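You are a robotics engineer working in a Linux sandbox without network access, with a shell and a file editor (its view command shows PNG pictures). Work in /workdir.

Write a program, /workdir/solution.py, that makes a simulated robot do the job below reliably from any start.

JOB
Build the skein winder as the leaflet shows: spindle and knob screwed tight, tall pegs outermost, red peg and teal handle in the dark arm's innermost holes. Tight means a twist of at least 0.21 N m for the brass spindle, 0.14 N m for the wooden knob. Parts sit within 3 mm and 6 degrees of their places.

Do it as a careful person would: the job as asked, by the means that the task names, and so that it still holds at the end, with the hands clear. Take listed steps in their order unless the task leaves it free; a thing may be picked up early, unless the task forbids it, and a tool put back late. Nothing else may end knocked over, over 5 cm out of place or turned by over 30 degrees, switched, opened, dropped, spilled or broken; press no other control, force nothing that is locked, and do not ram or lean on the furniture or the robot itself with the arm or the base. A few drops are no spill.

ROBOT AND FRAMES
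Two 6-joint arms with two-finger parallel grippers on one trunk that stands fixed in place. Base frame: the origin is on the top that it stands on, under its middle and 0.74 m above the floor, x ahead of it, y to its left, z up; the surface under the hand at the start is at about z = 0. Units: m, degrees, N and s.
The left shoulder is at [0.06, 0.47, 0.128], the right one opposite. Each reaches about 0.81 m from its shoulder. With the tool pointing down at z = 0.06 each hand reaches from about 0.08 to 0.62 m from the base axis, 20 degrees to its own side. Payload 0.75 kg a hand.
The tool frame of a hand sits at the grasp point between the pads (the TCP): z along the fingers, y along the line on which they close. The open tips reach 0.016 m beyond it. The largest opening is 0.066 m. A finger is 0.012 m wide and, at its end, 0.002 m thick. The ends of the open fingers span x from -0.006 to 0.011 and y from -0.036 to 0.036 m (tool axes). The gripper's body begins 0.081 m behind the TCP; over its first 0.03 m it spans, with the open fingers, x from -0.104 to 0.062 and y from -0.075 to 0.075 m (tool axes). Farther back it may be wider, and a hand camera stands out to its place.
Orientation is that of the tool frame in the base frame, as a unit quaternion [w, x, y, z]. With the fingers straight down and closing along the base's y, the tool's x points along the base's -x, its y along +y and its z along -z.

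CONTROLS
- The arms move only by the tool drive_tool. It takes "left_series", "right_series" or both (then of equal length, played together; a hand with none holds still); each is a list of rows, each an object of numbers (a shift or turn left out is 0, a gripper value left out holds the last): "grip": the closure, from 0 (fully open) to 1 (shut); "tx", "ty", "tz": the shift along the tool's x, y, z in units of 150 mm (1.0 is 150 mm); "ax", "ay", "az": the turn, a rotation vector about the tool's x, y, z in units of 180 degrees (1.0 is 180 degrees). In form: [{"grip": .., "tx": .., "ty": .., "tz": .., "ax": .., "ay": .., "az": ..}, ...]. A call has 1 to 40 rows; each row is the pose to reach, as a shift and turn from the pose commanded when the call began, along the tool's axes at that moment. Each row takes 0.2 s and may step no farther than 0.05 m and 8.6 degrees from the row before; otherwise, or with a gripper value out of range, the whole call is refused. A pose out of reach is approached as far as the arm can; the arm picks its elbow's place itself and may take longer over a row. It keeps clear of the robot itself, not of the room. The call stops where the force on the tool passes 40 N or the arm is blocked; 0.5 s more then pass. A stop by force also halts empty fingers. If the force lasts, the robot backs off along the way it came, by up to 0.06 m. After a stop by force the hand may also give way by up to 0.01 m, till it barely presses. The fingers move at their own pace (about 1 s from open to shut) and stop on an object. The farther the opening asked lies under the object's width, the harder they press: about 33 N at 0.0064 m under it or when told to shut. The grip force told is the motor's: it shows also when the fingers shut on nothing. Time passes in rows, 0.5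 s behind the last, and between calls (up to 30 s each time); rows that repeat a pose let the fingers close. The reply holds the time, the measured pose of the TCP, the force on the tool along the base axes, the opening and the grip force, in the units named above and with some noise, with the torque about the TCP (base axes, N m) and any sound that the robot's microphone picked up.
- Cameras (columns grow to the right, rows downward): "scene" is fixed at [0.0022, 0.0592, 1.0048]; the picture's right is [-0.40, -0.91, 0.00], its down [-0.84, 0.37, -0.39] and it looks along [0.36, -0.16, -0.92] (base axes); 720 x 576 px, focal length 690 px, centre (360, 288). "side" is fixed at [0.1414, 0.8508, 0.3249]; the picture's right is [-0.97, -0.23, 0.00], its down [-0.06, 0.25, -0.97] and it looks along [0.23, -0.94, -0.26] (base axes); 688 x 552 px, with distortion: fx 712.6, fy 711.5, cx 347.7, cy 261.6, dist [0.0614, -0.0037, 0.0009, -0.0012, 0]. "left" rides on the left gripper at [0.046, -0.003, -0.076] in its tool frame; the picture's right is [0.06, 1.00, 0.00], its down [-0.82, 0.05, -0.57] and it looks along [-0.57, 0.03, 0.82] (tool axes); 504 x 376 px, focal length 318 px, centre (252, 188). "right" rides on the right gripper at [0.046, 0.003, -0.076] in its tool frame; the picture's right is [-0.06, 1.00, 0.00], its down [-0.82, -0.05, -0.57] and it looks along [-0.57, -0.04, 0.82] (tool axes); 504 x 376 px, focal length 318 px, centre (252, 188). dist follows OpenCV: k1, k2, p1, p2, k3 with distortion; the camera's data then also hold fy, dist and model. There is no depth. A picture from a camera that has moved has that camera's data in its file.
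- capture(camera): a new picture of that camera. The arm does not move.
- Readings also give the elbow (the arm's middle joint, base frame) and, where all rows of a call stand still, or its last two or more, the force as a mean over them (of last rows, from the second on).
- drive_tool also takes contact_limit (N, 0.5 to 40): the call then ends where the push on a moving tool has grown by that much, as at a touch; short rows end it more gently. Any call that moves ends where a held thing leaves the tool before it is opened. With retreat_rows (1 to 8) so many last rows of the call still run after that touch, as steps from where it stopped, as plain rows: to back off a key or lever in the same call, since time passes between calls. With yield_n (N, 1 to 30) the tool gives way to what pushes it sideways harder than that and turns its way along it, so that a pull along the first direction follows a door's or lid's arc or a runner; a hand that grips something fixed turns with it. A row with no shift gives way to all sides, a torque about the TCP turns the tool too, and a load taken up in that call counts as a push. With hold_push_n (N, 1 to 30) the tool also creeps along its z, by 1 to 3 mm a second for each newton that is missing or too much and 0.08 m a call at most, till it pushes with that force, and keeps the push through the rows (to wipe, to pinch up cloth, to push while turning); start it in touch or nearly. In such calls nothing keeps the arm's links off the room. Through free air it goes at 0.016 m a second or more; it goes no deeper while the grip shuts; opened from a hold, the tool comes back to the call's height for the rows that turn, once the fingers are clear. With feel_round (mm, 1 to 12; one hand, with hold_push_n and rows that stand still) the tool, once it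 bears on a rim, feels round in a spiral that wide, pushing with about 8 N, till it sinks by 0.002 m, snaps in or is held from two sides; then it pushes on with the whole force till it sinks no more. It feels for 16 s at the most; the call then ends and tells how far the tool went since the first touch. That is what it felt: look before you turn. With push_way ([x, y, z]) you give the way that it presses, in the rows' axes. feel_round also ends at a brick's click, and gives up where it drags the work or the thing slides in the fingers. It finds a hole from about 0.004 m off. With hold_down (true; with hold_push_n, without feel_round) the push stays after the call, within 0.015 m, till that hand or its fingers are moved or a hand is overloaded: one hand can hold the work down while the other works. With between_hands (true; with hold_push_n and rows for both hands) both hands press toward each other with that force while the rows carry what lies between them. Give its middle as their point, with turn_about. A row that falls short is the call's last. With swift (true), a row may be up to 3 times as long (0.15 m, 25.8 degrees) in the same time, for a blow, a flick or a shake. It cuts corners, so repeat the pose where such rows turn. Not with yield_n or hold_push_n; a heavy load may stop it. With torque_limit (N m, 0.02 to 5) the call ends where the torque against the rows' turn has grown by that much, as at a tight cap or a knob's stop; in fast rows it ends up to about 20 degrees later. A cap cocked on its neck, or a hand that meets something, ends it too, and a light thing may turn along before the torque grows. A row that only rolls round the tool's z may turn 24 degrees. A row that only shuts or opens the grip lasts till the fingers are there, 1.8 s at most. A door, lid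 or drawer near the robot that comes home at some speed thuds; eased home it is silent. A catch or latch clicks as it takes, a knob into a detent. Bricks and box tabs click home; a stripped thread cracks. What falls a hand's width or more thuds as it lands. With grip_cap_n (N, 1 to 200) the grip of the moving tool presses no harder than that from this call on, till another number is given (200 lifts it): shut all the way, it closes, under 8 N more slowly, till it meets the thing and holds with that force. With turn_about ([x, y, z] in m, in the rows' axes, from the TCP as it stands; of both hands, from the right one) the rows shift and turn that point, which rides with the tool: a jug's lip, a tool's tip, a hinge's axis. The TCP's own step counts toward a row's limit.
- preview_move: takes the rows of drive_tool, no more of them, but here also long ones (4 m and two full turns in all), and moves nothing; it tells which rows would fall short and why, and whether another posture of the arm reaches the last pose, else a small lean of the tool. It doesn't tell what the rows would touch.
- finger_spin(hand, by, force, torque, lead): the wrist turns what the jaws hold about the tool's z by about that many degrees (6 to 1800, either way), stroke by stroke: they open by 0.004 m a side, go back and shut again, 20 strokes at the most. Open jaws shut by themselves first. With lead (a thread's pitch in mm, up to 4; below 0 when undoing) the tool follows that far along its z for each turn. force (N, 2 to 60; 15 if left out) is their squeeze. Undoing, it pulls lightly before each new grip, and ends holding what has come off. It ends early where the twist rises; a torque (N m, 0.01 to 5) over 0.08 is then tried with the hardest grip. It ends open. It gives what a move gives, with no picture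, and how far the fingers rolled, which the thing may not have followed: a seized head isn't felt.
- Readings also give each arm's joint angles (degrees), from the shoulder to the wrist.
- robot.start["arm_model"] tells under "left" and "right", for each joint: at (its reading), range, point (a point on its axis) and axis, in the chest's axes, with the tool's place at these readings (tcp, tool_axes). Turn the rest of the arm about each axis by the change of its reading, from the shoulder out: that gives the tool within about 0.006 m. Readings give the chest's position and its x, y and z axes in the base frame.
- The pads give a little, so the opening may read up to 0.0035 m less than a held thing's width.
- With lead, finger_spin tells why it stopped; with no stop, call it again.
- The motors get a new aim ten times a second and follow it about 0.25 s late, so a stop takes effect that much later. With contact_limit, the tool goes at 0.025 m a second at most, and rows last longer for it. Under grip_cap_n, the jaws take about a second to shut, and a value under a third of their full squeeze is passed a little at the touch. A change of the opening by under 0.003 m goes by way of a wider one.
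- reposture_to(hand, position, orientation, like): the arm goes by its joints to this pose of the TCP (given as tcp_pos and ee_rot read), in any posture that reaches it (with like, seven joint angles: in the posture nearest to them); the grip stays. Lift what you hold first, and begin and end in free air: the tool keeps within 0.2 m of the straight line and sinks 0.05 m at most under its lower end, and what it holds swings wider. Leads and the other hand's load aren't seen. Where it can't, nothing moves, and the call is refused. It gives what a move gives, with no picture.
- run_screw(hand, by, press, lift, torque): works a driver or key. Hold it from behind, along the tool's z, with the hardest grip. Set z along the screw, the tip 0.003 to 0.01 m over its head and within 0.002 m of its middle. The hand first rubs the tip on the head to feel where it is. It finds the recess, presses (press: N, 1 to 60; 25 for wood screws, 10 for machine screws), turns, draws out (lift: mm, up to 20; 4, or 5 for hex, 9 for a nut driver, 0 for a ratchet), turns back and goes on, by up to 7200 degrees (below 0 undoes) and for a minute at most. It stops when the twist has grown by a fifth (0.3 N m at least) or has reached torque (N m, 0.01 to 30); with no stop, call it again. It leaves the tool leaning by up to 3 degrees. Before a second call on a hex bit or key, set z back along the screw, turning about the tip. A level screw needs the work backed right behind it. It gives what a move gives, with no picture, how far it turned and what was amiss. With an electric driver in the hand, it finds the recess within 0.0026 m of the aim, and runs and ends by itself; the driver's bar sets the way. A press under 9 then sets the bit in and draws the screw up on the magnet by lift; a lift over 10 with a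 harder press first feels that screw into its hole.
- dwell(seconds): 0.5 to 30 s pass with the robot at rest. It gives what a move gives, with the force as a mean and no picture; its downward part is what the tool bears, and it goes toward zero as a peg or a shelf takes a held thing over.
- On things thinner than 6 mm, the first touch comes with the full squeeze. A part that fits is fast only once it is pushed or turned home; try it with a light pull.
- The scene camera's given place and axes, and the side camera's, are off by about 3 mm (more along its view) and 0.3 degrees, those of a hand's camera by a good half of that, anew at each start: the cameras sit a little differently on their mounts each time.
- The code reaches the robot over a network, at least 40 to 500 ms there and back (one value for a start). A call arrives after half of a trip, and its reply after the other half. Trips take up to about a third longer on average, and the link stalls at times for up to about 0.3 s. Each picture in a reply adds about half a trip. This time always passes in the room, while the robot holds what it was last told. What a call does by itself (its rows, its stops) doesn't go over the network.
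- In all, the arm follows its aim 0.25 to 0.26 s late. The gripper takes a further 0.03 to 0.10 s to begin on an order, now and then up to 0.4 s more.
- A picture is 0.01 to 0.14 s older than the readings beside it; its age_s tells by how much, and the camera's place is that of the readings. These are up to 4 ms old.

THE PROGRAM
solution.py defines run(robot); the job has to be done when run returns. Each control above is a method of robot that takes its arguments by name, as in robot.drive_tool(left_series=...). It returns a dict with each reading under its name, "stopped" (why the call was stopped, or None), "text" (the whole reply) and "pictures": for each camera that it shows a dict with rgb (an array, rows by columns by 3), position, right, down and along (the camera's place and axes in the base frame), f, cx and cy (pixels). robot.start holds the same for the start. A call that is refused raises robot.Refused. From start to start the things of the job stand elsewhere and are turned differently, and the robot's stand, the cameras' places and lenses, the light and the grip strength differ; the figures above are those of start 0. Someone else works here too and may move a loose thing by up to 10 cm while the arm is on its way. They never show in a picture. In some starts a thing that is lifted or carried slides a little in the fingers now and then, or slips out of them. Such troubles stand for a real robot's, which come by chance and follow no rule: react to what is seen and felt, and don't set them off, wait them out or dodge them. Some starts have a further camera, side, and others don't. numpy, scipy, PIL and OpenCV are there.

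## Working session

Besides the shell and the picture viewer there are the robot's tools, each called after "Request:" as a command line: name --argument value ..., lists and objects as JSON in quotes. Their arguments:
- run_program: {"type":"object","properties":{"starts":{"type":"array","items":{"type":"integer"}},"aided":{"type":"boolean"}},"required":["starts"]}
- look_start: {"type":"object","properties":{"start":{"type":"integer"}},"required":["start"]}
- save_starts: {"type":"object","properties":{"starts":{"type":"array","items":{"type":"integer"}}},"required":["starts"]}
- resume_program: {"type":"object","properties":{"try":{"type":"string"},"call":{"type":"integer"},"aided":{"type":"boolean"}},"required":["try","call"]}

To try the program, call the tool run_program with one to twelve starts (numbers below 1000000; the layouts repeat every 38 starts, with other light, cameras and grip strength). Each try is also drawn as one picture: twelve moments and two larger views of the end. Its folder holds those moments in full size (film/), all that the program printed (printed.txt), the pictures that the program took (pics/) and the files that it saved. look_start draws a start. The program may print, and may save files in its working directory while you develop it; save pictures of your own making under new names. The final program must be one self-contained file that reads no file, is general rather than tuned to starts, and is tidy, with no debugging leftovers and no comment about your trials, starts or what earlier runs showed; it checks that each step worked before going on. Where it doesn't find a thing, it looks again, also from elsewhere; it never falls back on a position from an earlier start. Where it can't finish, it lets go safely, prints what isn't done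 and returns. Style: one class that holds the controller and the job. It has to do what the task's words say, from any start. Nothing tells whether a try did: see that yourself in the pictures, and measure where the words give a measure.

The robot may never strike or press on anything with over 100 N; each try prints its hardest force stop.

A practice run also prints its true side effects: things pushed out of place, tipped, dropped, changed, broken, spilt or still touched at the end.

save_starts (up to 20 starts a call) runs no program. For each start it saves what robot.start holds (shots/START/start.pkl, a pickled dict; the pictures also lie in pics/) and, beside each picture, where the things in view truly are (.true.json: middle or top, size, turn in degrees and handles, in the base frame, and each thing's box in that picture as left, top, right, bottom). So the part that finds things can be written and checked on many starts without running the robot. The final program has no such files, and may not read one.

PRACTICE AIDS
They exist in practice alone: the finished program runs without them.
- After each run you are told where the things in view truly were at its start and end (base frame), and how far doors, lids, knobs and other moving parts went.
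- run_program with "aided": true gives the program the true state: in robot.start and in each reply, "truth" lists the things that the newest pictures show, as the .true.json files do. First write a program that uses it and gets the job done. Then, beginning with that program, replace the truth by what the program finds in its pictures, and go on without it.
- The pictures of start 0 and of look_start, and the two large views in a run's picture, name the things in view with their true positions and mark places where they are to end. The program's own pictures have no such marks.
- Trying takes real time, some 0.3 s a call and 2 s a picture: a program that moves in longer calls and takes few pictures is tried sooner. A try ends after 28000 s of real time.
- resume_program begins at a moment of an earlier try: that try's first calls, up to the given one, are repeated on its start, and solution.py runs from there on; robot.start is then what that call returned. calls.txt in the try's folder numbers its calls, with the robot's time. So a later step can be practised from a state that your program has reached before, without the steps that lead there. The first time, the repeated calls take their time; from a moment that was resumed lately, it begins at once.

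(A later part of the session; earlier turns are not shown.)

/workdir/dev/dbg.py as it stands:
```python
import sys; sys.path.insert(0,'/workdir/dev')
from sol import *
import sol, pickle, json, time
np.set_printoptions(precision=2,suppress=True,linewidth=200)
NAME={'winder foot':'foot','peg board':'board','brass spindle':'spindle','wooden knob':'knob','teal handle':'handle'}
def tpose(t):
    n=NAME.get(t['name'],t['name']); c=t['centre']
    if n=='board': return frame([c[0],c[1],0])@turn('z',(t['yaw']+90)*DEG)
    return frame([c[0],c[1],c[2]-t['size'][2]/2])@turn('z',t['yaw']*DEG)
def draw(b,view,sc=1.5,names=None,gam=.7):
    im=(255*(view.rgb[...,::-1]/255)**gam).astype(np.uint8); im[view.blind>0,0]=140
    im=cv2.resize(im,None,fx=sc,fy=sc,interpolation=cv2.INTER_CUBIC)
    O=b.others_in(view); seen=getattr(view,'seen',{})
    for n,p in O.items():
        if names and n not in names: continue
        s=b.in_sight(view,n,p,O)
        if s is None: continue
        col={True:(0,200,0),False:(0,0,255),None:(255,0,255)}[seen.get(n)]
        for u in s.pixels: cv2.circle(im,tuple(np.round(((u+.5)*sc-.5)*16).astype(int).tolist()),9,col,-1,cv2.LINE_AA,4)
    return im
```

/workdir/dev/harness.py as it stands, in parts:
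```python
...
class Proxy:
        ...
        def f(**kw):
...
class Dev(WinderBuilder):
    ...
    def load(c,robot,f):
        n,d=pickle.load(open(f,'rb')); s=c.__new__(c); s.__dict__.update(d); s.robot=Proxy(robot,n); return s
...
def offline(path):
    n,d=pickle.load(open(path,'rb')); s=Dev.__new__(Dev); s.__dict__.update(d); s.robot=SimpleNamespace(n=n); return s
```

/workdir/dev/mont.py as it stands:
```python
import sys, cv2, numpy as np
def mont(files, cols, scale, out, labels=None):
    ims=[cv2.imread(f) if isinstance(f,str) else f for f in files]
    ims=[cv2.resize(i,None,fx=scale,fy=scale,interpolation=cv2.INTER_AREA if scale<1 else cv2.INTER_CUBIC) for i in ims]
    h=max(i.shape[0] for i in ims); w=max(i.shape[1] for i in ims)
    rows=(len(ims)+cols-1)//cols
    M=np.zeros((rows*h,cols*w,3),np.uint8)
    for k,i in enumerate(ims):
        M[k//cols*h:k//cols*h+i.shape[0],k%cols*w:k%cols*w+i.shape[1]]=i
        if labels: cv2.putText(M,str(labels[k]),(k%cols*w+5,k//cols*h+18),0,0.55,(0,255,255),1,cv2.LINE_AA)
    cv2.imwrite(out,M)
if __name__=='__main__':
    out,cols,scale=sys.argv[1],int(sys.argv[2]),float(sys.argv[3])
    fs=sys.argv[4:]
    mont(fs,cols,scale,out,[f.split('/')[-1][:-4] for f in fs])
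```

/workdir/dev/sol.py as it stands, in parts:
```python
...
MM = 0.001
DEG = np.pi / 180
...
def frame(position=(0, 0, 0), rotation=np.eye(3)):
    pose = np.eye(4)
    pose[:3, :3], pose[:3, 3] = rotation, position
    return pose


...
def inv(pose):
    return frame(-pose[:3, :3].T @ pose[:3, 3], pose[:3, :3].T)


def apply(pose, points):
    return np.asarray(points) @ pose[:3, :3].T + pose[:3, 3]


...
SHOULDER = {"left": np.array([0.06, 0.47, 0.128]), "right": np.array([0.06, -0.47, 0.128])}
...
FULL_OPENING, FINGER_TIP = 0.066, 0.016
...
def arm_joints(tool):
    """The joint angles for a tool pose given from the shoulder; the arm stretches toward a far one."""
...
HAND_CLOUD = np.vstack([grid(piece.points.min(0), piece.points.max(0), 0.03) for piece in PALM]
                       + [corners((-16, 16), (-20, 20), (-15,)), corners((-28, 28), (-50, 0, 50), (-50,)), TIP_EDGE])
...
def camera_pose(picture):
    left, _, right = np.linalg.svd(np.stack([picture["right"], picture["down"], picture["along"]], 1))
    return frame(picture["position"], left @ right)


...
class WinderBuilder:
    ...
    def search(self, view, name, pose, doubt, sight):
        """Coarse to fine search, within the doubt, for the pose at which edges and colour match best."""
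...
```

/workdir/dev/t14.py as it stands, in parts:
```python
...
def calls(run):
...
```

View /workdir/dev/v1098.png

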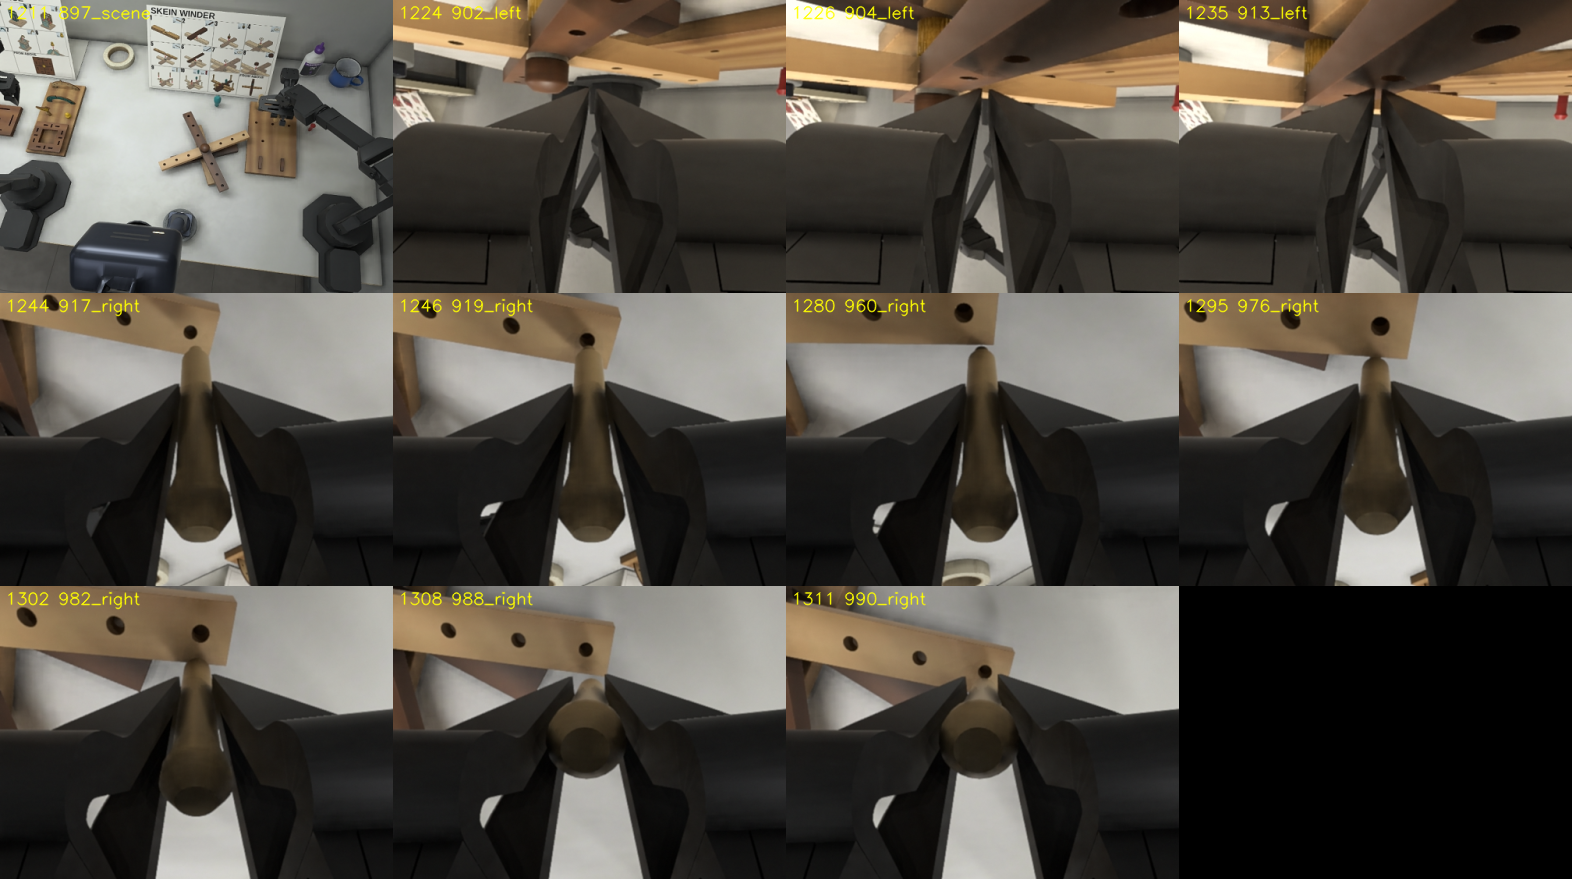

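View /workdir/dev/v1079.png

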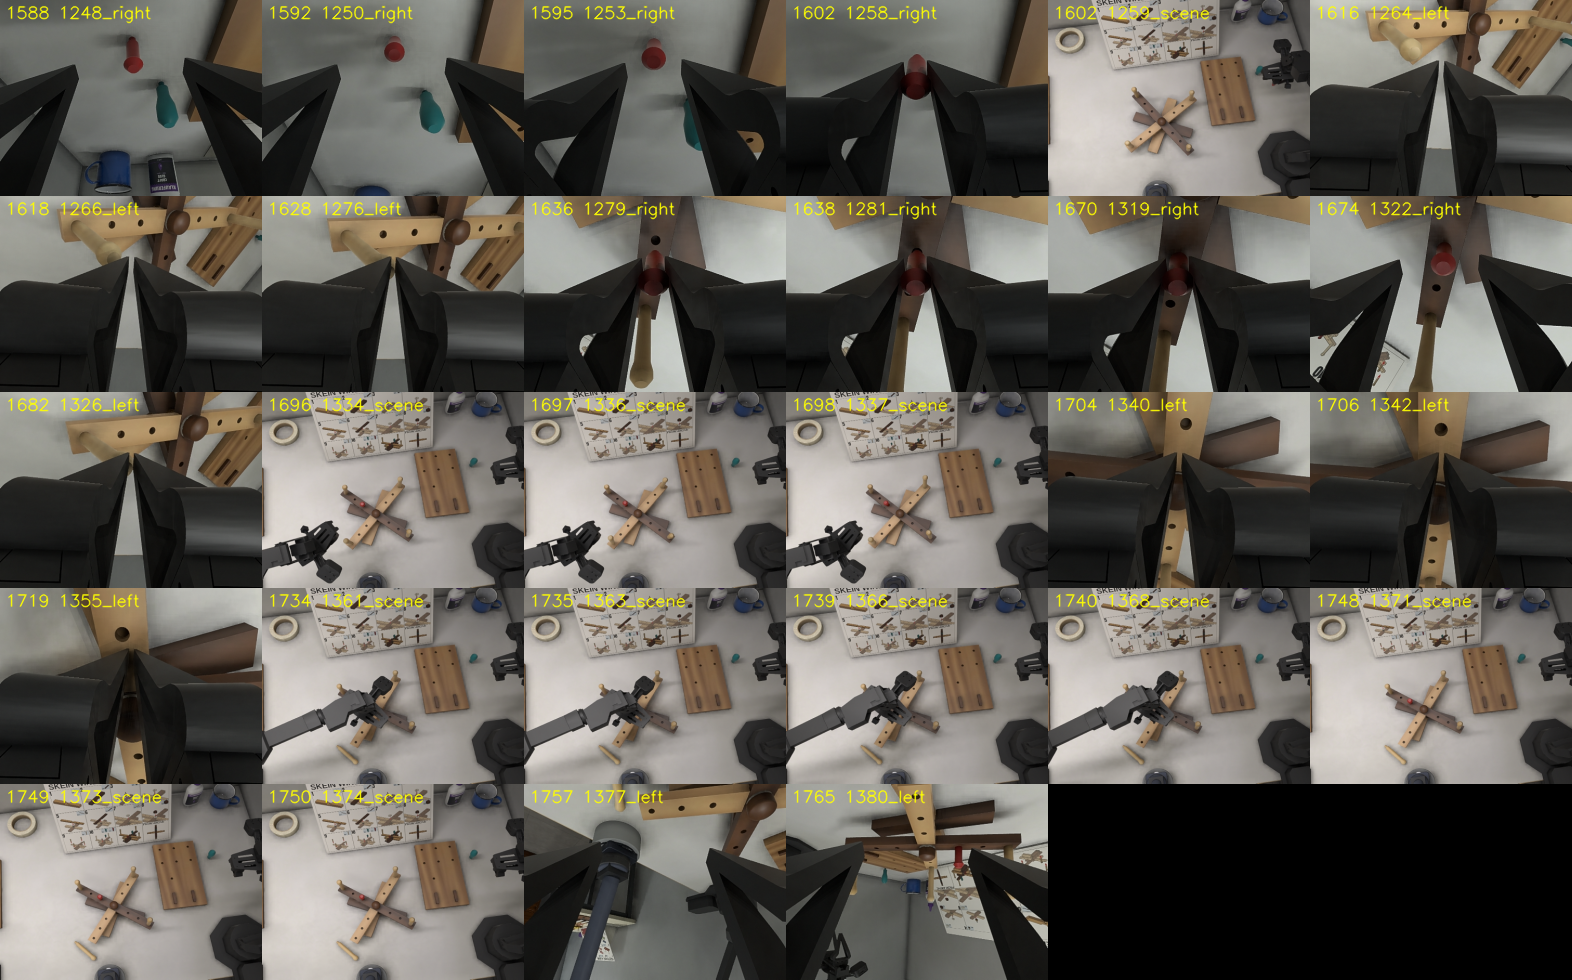

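View /workdir/dev/v1079b.png

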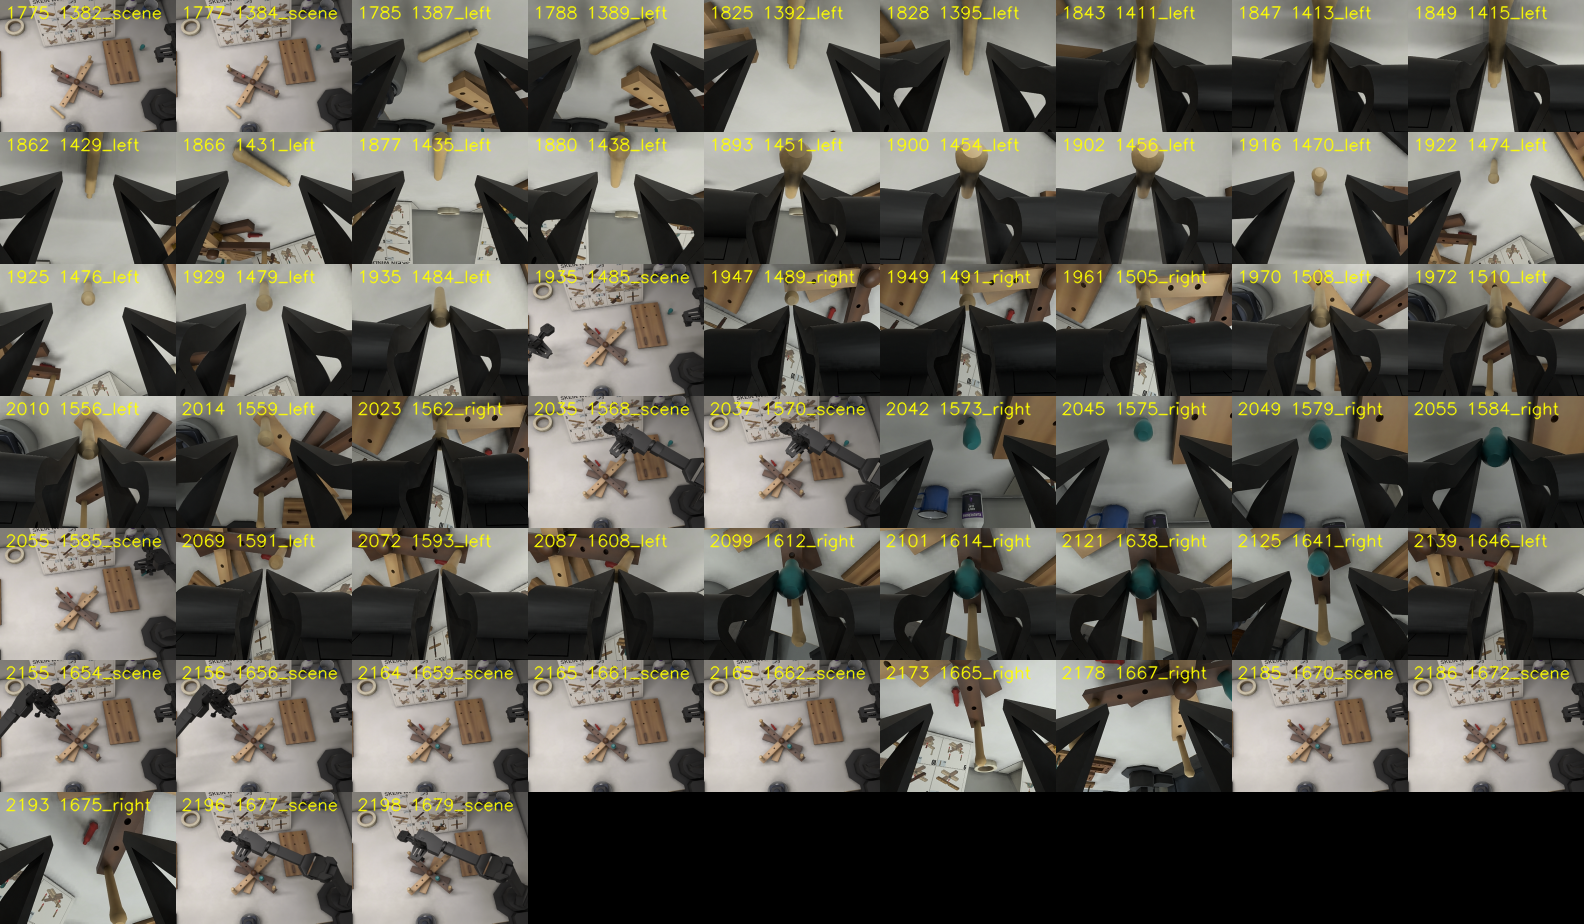

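View /workdir/dev/v1083.png

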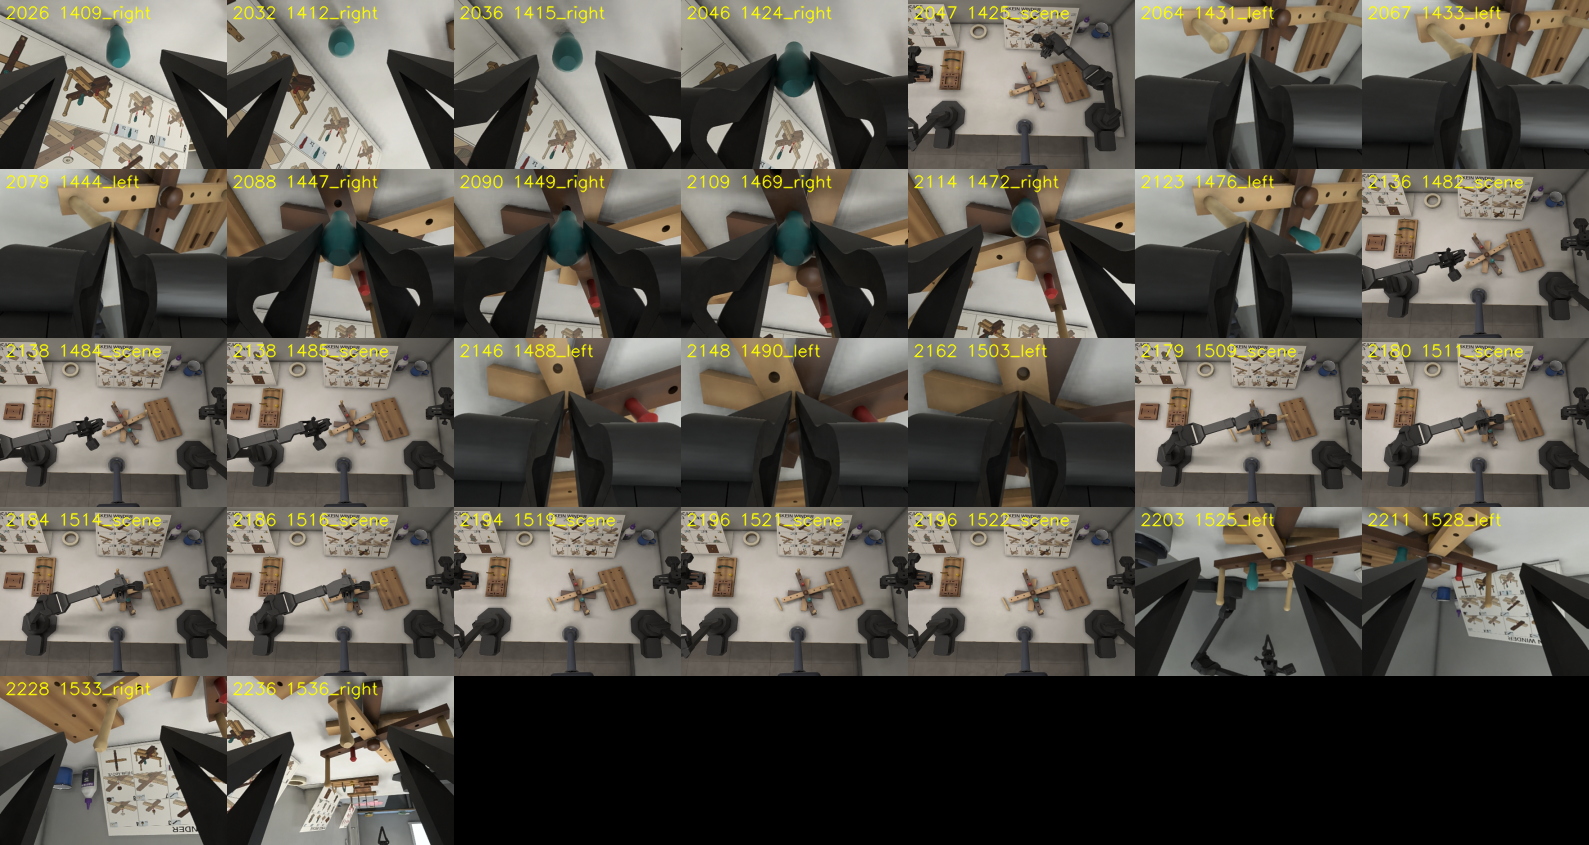

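```bash
cd /workdir/dev; cat > st1.py <<'EOF'
from harness import *
import glob,os,re
b=offline('/workdir/runs/046_start1046/state_dark_arm.pkl')
def tool_of(f,cam):
    j=json.load(open(f[:-4]+'.json')); a=b.arms[cam]
    return camera_pose(j)@inv(a.mount)
def pics(d):
    ts=[float(l.split()[1]) for l in open(d+'/calls.txt') if 'capture' in l]
    fs=sorted([f for f in glob.glob(d+'/pics/*.png') if not os.path.basename(f).startswith('000_')],key=lambda f:int(os.path.basename(f).split('_')[0]))
    return [(t,f,f.split('_')[-1][:-4]) for t,f in zip(ts,fs)]
def desc(T,cam):
    tip=apply(T,[0,0,FINGER_TIP]); j=arm_joints(inv(frame(SHOULDER[cam]))@T)/DEG
    return '(%3.0f %4.0f %3.0f) lx%3.0f ly%3.0f'%(*tip/MM,np.arcsin(T[2,0])/DEG,np.arcsin(T[2,1])/DEG)
if __name__=='__main__':
  for d in sorted(glob.glob('/workdir/runs/04[57]_start*')):
    P=pics(d); ev=[(float(l.split()[0]),l.strip()) for l in open(d+'/printed.txt') if re.match(r'\d+ s',l)]
    print(d[-13:])
    for k,(t,l) in enumerate(ev):
        m=re.search(r'the (tall peg \d|red peg|handle) is in place',l)
        if m:
            t0=ev[k-1][0]
            R=[(tt,f) for tt,f,c in P if t0<tt<=t+.6 and c=='right']; L=[(tt,f) for tt,f,c in P if t0<tt<=t and c=='left']
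            if len(R)<2 or not L: continue
            TR=tool_of(R[-2][1],'right'); TU=tool_of(R[-1][1],'right'); TL=tool_of(L[-1][1],'left')
            n=len([1 for tt,f in R if tt>L[-1][0]])
            gap=cKDTree(apply(TL,HAND_CLOUD)).query(apply(TU,HAND_CLOUD))[0].min()
            nxt=ev[k+1][1] if k+1<len(ev) else ''
            print('  %-10s R%s d%3.0f n%2d up%3.0f | L%s gap%3.0f %s'%(m.group(1),desc(TR,'right'),np.hypot(*(TR[:2,3]-SHOULDER['right'][:2]))/MM,n,np.hypot(*(TU-TR)[:2,3])/MM,desc(TL,'left'),gap/MM,'' if 'in place' in nxt or 'built' in nxt else '<<'+nxt[5:45]))
EOF
python3 st1.py
```

```text
045_start1044
  tall peg 1 R(209   80  94) lx-10 ly  3 d567 n 4 up  3 | L(319  -35  61) lx-61 ly -1 gap 73 
  tall peg 2 R(120  -89 145) lx  3 ly  5 d387 n10 up  1 | L(316  -34  60) lx-26 ly -0 gap 80 
  tall peg 3 R(372   -3  94) lx-10 ly -1 d559 n 4 up  2 | L(196   71 138) lx -1 ly -0 gap 48 
  tall peg 4 R(280 -170 144) lx -4 ly -1 d372 n 4 up  2 | L(197   71 138) lx  1 ly -0 gap 66 
  red peg    R(191  -66  82) lx -0 ly -4 d425 n 4 up  2 | L(199   68 142) lx -1 ly 30 gap 28 
  handle     R(296  -30  91) lx -9 ly -1 d496 n 4 up  2 | L(199   67 143) lx -1 ly 30 gap 36 
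045_start1046
  tall peg 1 R(168   88  94) lx-11 ly  2 d565 n 4 up  3 | L(319   30  67) lx-62 ly -1 gap 84 
  tall peg 2 R(357   82  92) lx-22 ly -4 d622 n 3 up  2 | L(163   73 142) lx -1 ly  2 gap 75 
  tall peg 3 R(165 -103 142) lx  1 ly  4 d382 n10 up  0 | L(359   72 140) lx -0 ly -2 gap 99 
  tall peg 4 R(346 -108 145) lx -3 ly -1 d461 n 4 up  1 | L(161   73 142) lx  0 ly -2 gap 70 <<s: setback, as the red peg cannot be pic
045_start1047
  tall peg 1 R(187   72 117) lx-10 ly  6 d553 n 3 up  3 | L(313  -13  60) lx-61 ly  0 gap 58 
  tall peg 2 R(359   23 109) lx-16 ly -3 d574 n 4 up  2 | L(179  -84  58) lx-26 ly  1 gap 76 
  tall peg 3 R(121 -105 137) lx -8 ly  2 d372 n 4 up 78 | L(178   68 137) lx -1 ly  0 gap  1 
  tall peg 4 R(311 -156 144) lx -1 ly -4 d403 n 4 up  2 | L(182   73 136) lx  1 ly  0 gap 89 
  red peg    R(290  -17  83) lx  3 ly -3 d509 n 4 up  2 | L(168   60 139) lx  1 ly 29 gap 36 
  handle     R(204  -78 118) lx -6 ly -4 d419 n 6 up  1 | L(359   27 137) lx -0 ly  0 gap 32 
045_start1049
  tall peg 1 R(244  107  74) lx-21 ly -0 d601 n 4 up  1 | L(356    3  72) lx-49 ly  1 gap 74 
  tall peg 2 R(160  -62 142) lx  4 ly  1 d421 n 4 up  2 | L(351    2  63) lx-27 ly -2 gap 86 
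  tall peg 3 R(407   26  69) lx-19 ly -1 d601 n 4 up  3 | L(230  108 141) lx  0 ly -4 gap 52 <<s: setback, as the tall peg 1 is not whe
  tall peg 4 R(324 -146 165) lx  2 ly -5 d419 n 3 up  3 | L(230  106 141) lx  2 ly -3 gap 67 
  red peg    R(231  -42  82) lx -2 ly-11 d463 n 4 up  1 | L(235  103 142) lx  3 ly-28 gap 25 
  handle     R(333   -2  94) lx -9 ly -4 d539 n 4 up  0 | L(232  103 142) lx  3 ly-28 gap 39 
045_start1051
  tall peg 1 R(202  100  90) lx-11 ly -0 d584 n 4 up  2 | L(317  -17  73) lx-63 ly -3 gap 69 
  tall peg 2 R(116  -65 144) lx  2 ly  2 d409 n 4 up  2 | L(307  -13  57) lx -1 ly -3 gap 76 
  tall peg 3 R(366   11  93) lx -7 ly -4 d568 n 4 up  0 | L(192   94 141) lx -3 ly  1 gap 44 
  tall peg 4 R(272 -157 163) lx  1 ly -6 d379 n 3 up  2 | L(197   94 140) lx  2 ly -3 gap 41 
  red peg    R(276 -164 159) lx -3 ly 28 d370 n 0 up  5 | L(183  -51  78) lx -0 ly -5 gap 44 
  handle     R(291  -16  88) lx -0 ly -5 d510 n 4 up  1 | L(205   94 143) lx  5 ly-29 gap 29 
045_start1052
  tall peg 2 R(361  -62 145) lx -3 ly  1 d506 n 4 up  1 | L(162  -40  58) lx-25 ly -0 gap 83 
  tall peg 3 R( 99  -15 139) lx -6 ly  1 d458 n 4 up  0 | L(261   84 138) lx -1 ly  1 gap 38 <<s: setback, as the tall peg 4 is not whe
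  tall peg 4 R(171 -189 133) lx-42 ly  1 d299 n 8 up 93 | L(256   82 138) lx  1 ly  1 gap212 
  red peg    R(225 -173 169) lx  3 ly 18 d335 n 0 up  1 | L(294  -61 118) lx-10 ly  3 gap 18 
  handle     R(177  -34  91) lx  4 ly -3 d453 n 4 up  1 | L(252   82 139) lx  1 ly-28 gap 17 
045_start1054
  tall peg 2 R(135  -64 140) lx  1 ly  1 d413 n 4 up  1 | L(335  -28  64) lx-28 ly  1 gap 83 
  tall peg 3 R(391    4  93) lx -9 ly -3 d575 n 4 up  3 | L(222   84 140) lx -1 ly  2 gap 43 <<s: setback, as the tall peg 1 is not whe
  tall peg 4 R(298 -161 147) lx  2 ly -4 d390 n 4 up  2 | L(218   82 140) lx -0 ly -2 gap 57 
  red peg    R(207  -48  83) lx -3 ly -1 d447 n 4 up  0 | L(225   82 146) lx  1 ly-31 gap 32 
  handle     R(313  -17  94) lx-21 ly -5 d513 n 7 up  2 | L(225   81 146) lx  1 ly-31 gap 46 
045_start1055
  tall peg 1 R(173  103  98) lx -9 ly  5 d581 n 4 up 19 | L(303   34  57) lx-59 ly -2 gap 71 
  tall peg 2 R(355   76  73) lx-22 ly  0 d616 n 4 up 20 | L(168   98 142) lx  1 ly -1 gap 58 
  tall peg 3 R(143  -87 147) lx  3 ly  8 d393 n 4 up  1 | L(357   73 141) lx  1 ly  2 gap 90 
  tall peg 4 R(322 -111 147) lx -1 ly -2 d445 n 4 up  0 | L(166   97 142) lx  0 ly  2 gap 78 
  red peg    R(139  -90 168) lx -3 ly -2 d389 n 0 up  3 | L(287   20  90) lx-15 ly  4 gap 42 
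  handle     R(207  -43 100) lx -7 ly -3 d453 n 4 up  1 | L(353   76 141) lx -2 ly  1 gap 29 
045_start1056
  tall peg 1 R(188   66  94) lx -2 ly  3 d550 n 4 up  3 | L(305   -7  60) lx-59 ly  2 gap 60 
  tall peg 2 R(363   26  95) lx -9 ly  1 d579 n 4 up 20 | L(181   71 142) lx  0 ly -2 gap 45 <<s: setback, as the tall peg 2 is not whe
  tall peg 3 R(140 -123 145) lx  3 ly  7 d358 n 4 up  2 | L(364   28 141) lx  2 ly  2 gap 94 
  tall peg 4 R(316 -158 145) lx -2 ly -4 d405 n 4 up  2 | L(178   71 142) lx  2 ly  1 gap 92 
  red peg    R(294  -22  82) lx  3 ly -2 d507 n 4 up  1 | L(178   65 144) lx  3 ly 29 gap 42 
  handle     R(206  -83  96) lx  3 ly  5 d414 n 4 up  0 | L(361   28 138) lx  1 ly-29 gap 60 
045_start1057
  tall peg 1 R(188   74 107) lx-10 ly  5 d556 n 3 up  3 | L(310   -3  53) lx-58 ly -2 gap 54 
  tall peg 2 R(363   32 111) lx-11 ly -1 d583 n 3 up  2 | L(184   74 140) lx  2 ly -3 gap 52 
  tall peg 3 R(143 -115 146) lx  6 ly  3 d366 n 4 up  0 | L(368   30 140) lx  1 ly  3 gap 66 
  tall peg 4 R(319 -150 146) lx -2 ly -4 d413 n 7 up  2 | L(180   71 141) lx  2 ly  3 gap 86 
  red peg    R(294  -14 102) lx  2 ly -3 d514 n 3 up  1 | L(178   63 144) lx  3 ly 30 gap 47 
  handle     R(207  -75  96) lx -7 ly -2 d422 n 4 up  1 | L(366   29 139) lx -4 ly  1 gap 22 
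045_start1058
  tall peg 1 R(173   91  95) lx-12 ly -2 d569 n 4 up  3 | L(318   12  70) lx-64 ly  0 gap 97 
  tall peg 2 R(356   59  66) lx-17 ly -4 d602 n 4 up 18 | L(171   81 140) lx -2 ly -1 gap 41 
  tall peg 3 R(150  -96 144) lx  2 ly -3 d385 n 4 up  0 | L(363   54 139) lx  2 ly -1 gap 79 
  tall peg 4 R(331 -128 148) lx -8 ly  0 d436 n 4 up  2 | L(171   80 140) lx  2 ly -2 gap 72 
  red peg    R(293   14  83) lx -9 ly -8 d533 n 4 up  1 | L(176   79 139) lx -0 ly 28 gap 31 
  handle     R(212  -57  93) lx -0 ly  3 d441 n 4 up  1 | L(357   51 140) lx  2 ly  2 gap 60 
045_start1061
  tall peg 1 R(206   81  96) lx -4 ly -0 d569 n 4 up 20 | L(327   -7  59) lx-59 ly  4 gap 72 
  tall peg 2 R(381   36  99) lx -8 ly -5 d596 n 4 up 20 | L(197   73 139) lx  0 ly -2 gap 34 
  tall peg 3 R(151 -108 129) lx -4 ly  3 d374 n 4 up  1 | L(199   72 139) lx -2 ly -0 gap 33 
  tall peg 4 R(338 -152 146) lx -5 ly -1 d423 n 7 up  1 | L(199   70 140) lx  1 ly  1 gap 84 
  red peg    R(315  -11  82) lx  2 ly -7 d526 n 4 up  1 | L(197   68 142) lx  4 ly 29 gap 31 
  handle     R(223  -67  92) lx  1 ly -7 d435 n 5 up  3 | L(201   68 142) lx  4 ly 29 gap 20 
047_start1066
  tall peg 1 R(190  130  72) lx-21 ly  1 d608 n 4 up  4 | L(326   56  68) lx-62 ly -0 gap 85 
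  tall peg 2 R(370   92  65) lx-19 ly -3 d637 n 4 up 39 | L(186  132 141) lx -3 ly -0 gap 47 
  tall peg 3 R(154  -59 143) lx  4 ly  4 d423 n 4 up  1 | L(371   90 140) lx  2 ly -1 gap 98 
  tall peg 4 R(332  -94 145) lx -4 ly -3 d465 n 4 up  1 | L(185  132 141) lx  3 ly -1 gap 82 
  red peg    R(305   45  82) lx -6 ly -3 d569 n 4 up  0 | L(186  127 141) lx  0 ly-12 gap 22 
  handle     R(231  -26  98) lx -5 ly -1 d477 n 5 up  9 | L(373   87 140) lx  1 ly  2 gap 31 
047_start1067
  tall peg 1 R(277   98  71) lx-22 ly -1 d602 n 4 up  2 | L(409   21  63) lx-61 ly  2 gap 81 
  tall peg 2 R(449   63 146) lx 48 ly  9 d649 n 4 up 20 | L(279  -62  66) lx-46 ly  2 gap 70 
  tall peg 3 R(227  -86 130) lx -4 ly  7 d420 n 7 up  1 | L(272   97 141) lx -1 ly  1 gap 41 
  tall peg 4 R(410 -133 145) lx -6 ly  0 d485 n 4 up  2 | L(273   97 141) lx  2 ly  0 gap 74 
  red peg    R(393   10  82) lx -8 ly -6 d582 n 4 up  1 | L(278   98 142) lx  1 ly 28 gap 46 
  handle     R(297  -50 119) lx -7 ly  3 d483 n 3 up  3 | L(276   92 142) lx  2 ly 28 gap 27 
047_start1071
  tall peg 1 R(195   73  91) lx -8 ly -3 d558 n 4 up  0 | L(321   -8  63) lx-61 ly -4 gap 85 
  tall peg 2 R(370   30  87) lx -7 ly -7 d586 n 4 up 19 | L(181   70 138) lx -1 ly -2 gap 30 
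  tall peg 3 R(157 -121 140) lx  4 ly -4 d364 n 4 up  1 | L(364   29 138) lx  2 ly -0 gap 67 
  tall peg 4 R(330 -155 144) lx -8 ly -3 d416 n 4 up  1 | L(172   71 138) lx  2 ly  0 gap 82 
  red peg    R(305  -17  81) lx -0 ly-11 d516 n 4 up  1 | L(177   66 139) lx -1 ly 28 gap 33 
  handle     R(204  -76 103) lx 17 ly  2 d417 n 3 up  3 | L(176   65 138) lx -2 ly -0 gap 44 
047_start1073
  tall peg 1 R(223  159  75) lx-24 ly  5 d643 n 4 up 21 | L(322   27  60) lx-60 ly  1 gap 62 
  tall peg 2 R(115    2 145) lx -4 ly  4 d475 n 4 up  1 | L(321   31  61) lx-26 ly  1 gap 77 
  tall peg 3 R(376   57  95) lx-23 ly -1 d609 n 3 up  1 | L(214  147 139) lx  0 ly -1 gap 63 
  tall peg 4 R(267 -100 148) lx  3 ly  2 d425 n 4 up  0 | L(211  145 139) lx -0 ly -0 gap 53 
  red peg    R(190   14  88) lx-12 ly  3 d498 n 4 up  0 | L(375   40 139) lx -0 ly -1 gap 40 
  handle     R(295   36  94) lx -9 ly -0 d555 n 4 up  1 | L(214  145 142) lx  0 ly-15 gap 25 
047_start1076
  tall peg 1 R(176   77  95) lx-10 ly  4 d556 n 4 up  1 | L(307    4  54) lx-59 ly -3 gap 83 
  tall peg 2 R(353   36 103) lx-14 ly -4 d581 n 4 up  1 | L(185  -77  55) lx-24 ly  3 gap 72 
  tall peg 3 R(134 -108 143) lx  6 ly  2 d371 n 4 up  1 | L(366   35 138) lx  3 ly  3 gap 69 
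  tall peg 4 R(309 -150 146) lx -1 ly -2 d406 n 4 up  1 | L(184   82 138) lx  4 ly  3 gap 85 
  red peg    R(293   -5  84) lx-20 ly -1 d515 n 4 up  0 | L(182   75 138) lx -4 ly-27 gap 52 
  handle     R(199  -67  96) lx -6 ly -2 d427 n 4 up  0 | L(366   33 138) lx -4 ly  3 gap 31 
047_start1079
  tall peg 1 R(193   63  93) lx -7 ly -5 d549 n 4 up  2 | L(322   -5  69) lx-63 ly  0 gap 86 
  tall peg 2 R(366   29  89) lx -5 ly -5 d583 n 4 up 19 | L(182   74 139) lx -3 ly -3 gap 27 
  tall peg 3 R(149 -123 136) lx -3 ly  8 d360 n 4 up  0 | L(182   73 139) lx -4 ly  3 gap 29 
  tall peg 4 R(329 -160 143) lx -7 ly -6 d412 n 4 up  1 | L(183   74 138) lx  4 ly -2 gap 76 
  red peg    R(302  -22  78) lx  4 ly-10 d511 n 4 up  1 | L(191   71 134) lx  2 ly 26 gap 27 <<s: setback, as the winder was rocking
  tall peg 1 R(352 -164 164) lx  2 ly -3 d424 n 0 up  1 | L(182   54 143) lx  5 ly -5 gap 89 
  handle     R(227  -94  95) lx -7 ly  4 d414 n 4 up  0 | L(367   39 140) lx  3 ly-16 gap 63 <<s: the red peg has come out
047_start1083
  tall peg 1 R(215   78  96) lx -8 ly  5 d567 n 4 up  1 | L(326  -21  50) lx-58 ly -1 gap 67 
  tall peg 2 R(379    6 108) lx-14 ly -3 d570 n 4 up  2 | L(180  -85  61) lx-28 ly -0 gap 91 
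  tall peg 3 R(131  -96 137) lx -5 ly  3 d383 n 4 up  1 | L(206   72 137) lx -1 ly -2 gap 32 
  tall peg 4 R(306 -166 146) lx  3 ly -1 d392 n 4 up  1 | L(205   72 137) lx -0 ly  3 gap 69 
  red peg    R(310  -28  82) lx  4 ly -1 d509 n 4 up  0 | L(202   68 144) lx -1 ly-31 gap 39 
  handle     R(206  -70  91) lx  1 ly -5 d427 n 4 up  0 | L(204   67 143) lx  2 ly 30 gap 26 <<s: setback, as the winder was rocking
  tall peg 1 R(296 -117  86) lx-62 ly -3 d433 n 0 up  3 | L(209   62 175) lx  3 ly -0 gap125 
047_start1084
  tall peg 1 R(185   90  93) lx -7 ly  2 d571 n 4 up  1 | L(323    2  67) lx-62 ly -1 gap 78 
  tall peg 2 R(364   46  93) lx-11 ly -3 d596 n 4 up 18 | L(175   75 142) lx -2 ly  1 gap 37 
  tall peg 3 R(143  -99 145) lx  1 ly  4 d380 n 4 up  0 | L(368   38 141) lx -0 ly -2 gap101 
  tall peg 4 R(320 -137 147) lx -4 ly -2 d422 n 4 up  3 | L(172   75 142) lx  0 ly -2 gap 67 
  red peg    R(294    2  79) lx  2 ly -4 d528 n 4 up  1 | L(173   71 146) lx -3 ly 29 gap 33 
  handle     R(211  -57  96) lx 21 ly  1 d438 n 4 up  0 | L(360   37 141) lx  0 ly -2 gap 60 
047_start1088
  tall peg 1 R(235   82  97) lx -8 ly  2 d577 n 4 up 19 | L(358   -1  74) lx-64 ly -1 gap 64 
  tall peg 2 R(403   23  82) lx-25 ly -4 d595 n 4 up 14 | L(210  -60  59) lx-24 ly -2 gap 77 
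  tall peg 3 R(162  -84 138) lx-11 ly  4 d402 n 7 up 95 | L(222   93 142) lx  0 ly  3 gap  5 <<s: setback, as the right arm was stopped
047_start1091
  tall peg 1 R(178   92  96) lx-10 ly  4 d572 n 4 up  3 | L(317   24  66) lx-62 ly -4 gap 88 
  tall peg 2 R(361   58  70) lx-21 ly -2 d603 n 4 up  1 | L(177   94 138) lx -3 ly -3 gap 45 
  tall peg 3 R(144  -96 144) lx  1 ly  4 d384 n 7 up  0 | L(363   61 138) lx  4 ly -0 gap104 
  tall peg 4 R(323 -125 142) lx -3 ly -2 d434 n 4 up  0 | L(173   96 138) lx  4 ly -0 gap 76 
  red peg    R(292   12  84) lx  1 ly -3 d535 n 4 up  1 | L(177   91 136) lx  1 ly 27 gap 25 
  handle     R(209  -53 102) lx-10 ly  4 d441 n 8 up  1 | L(360   61 139) lx  1 ly  3 gap 52 
047_start1098
047_start1101
  tall peg 1 R(206   91  99) lx-12 ly  5 d576 n 4 up  2 | L(332  -13  73) lx-63 ly -4 gap 71 
  tall peg 2 R(125  -77 143) lx  2 ly  6 d399 n 7 up  1 | L(326   -9  63) lx-26 ly -5 gap104 
  tall peg 3 R(376   14  96) lx -9 ly  2 d576 n 4 up 21 | L(201   90 140) lx -3 ly  0 gap 42 
  tall peg 4 R(292 -156 167) lx  1 ly -1 d391 n 3 up  1 | L(201   91 140) lx  2 ly -3 gap 64 
  red peg    R(298 -160 171) lx  0 ly 33 d386 n 0 up  2 | L(200  -56 118) lx -1 ly -5 gap 41 
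  handle     R(120  -82 167) lx -3 ly -2 d393 n 0 up  1 | L(301  -15 135) lx -1 ly -2 gap 44 
```

```bash
cd /workdir/dev; python3 - <<'EOF'
import cv2,glob
from mont import mont
d='/workdir/runs/047_start1079/pics/'
ims=[];lab=[]
for n in ['1259_scene','1334_scene','1336_scene','1337_scene','1361_scene','1371_scene','1374_scene','1382_scene','1384_scene','1485_scene']:
    im=cv2.imread(d+n+'.png')[200:520,170:540]; ims.append(cv2.resize(im,(504,436))[:376]); lab.append(n)
for n in ['1264_left','1266_left','1276_left','1326_left','1377_left','1380_left']:
    ims.append(cv2.imread(d+n+'.png')); lab.append(n)
mont(ims,4,0.78,'v.png',lab)
EOF
```

```text
(no output)
```

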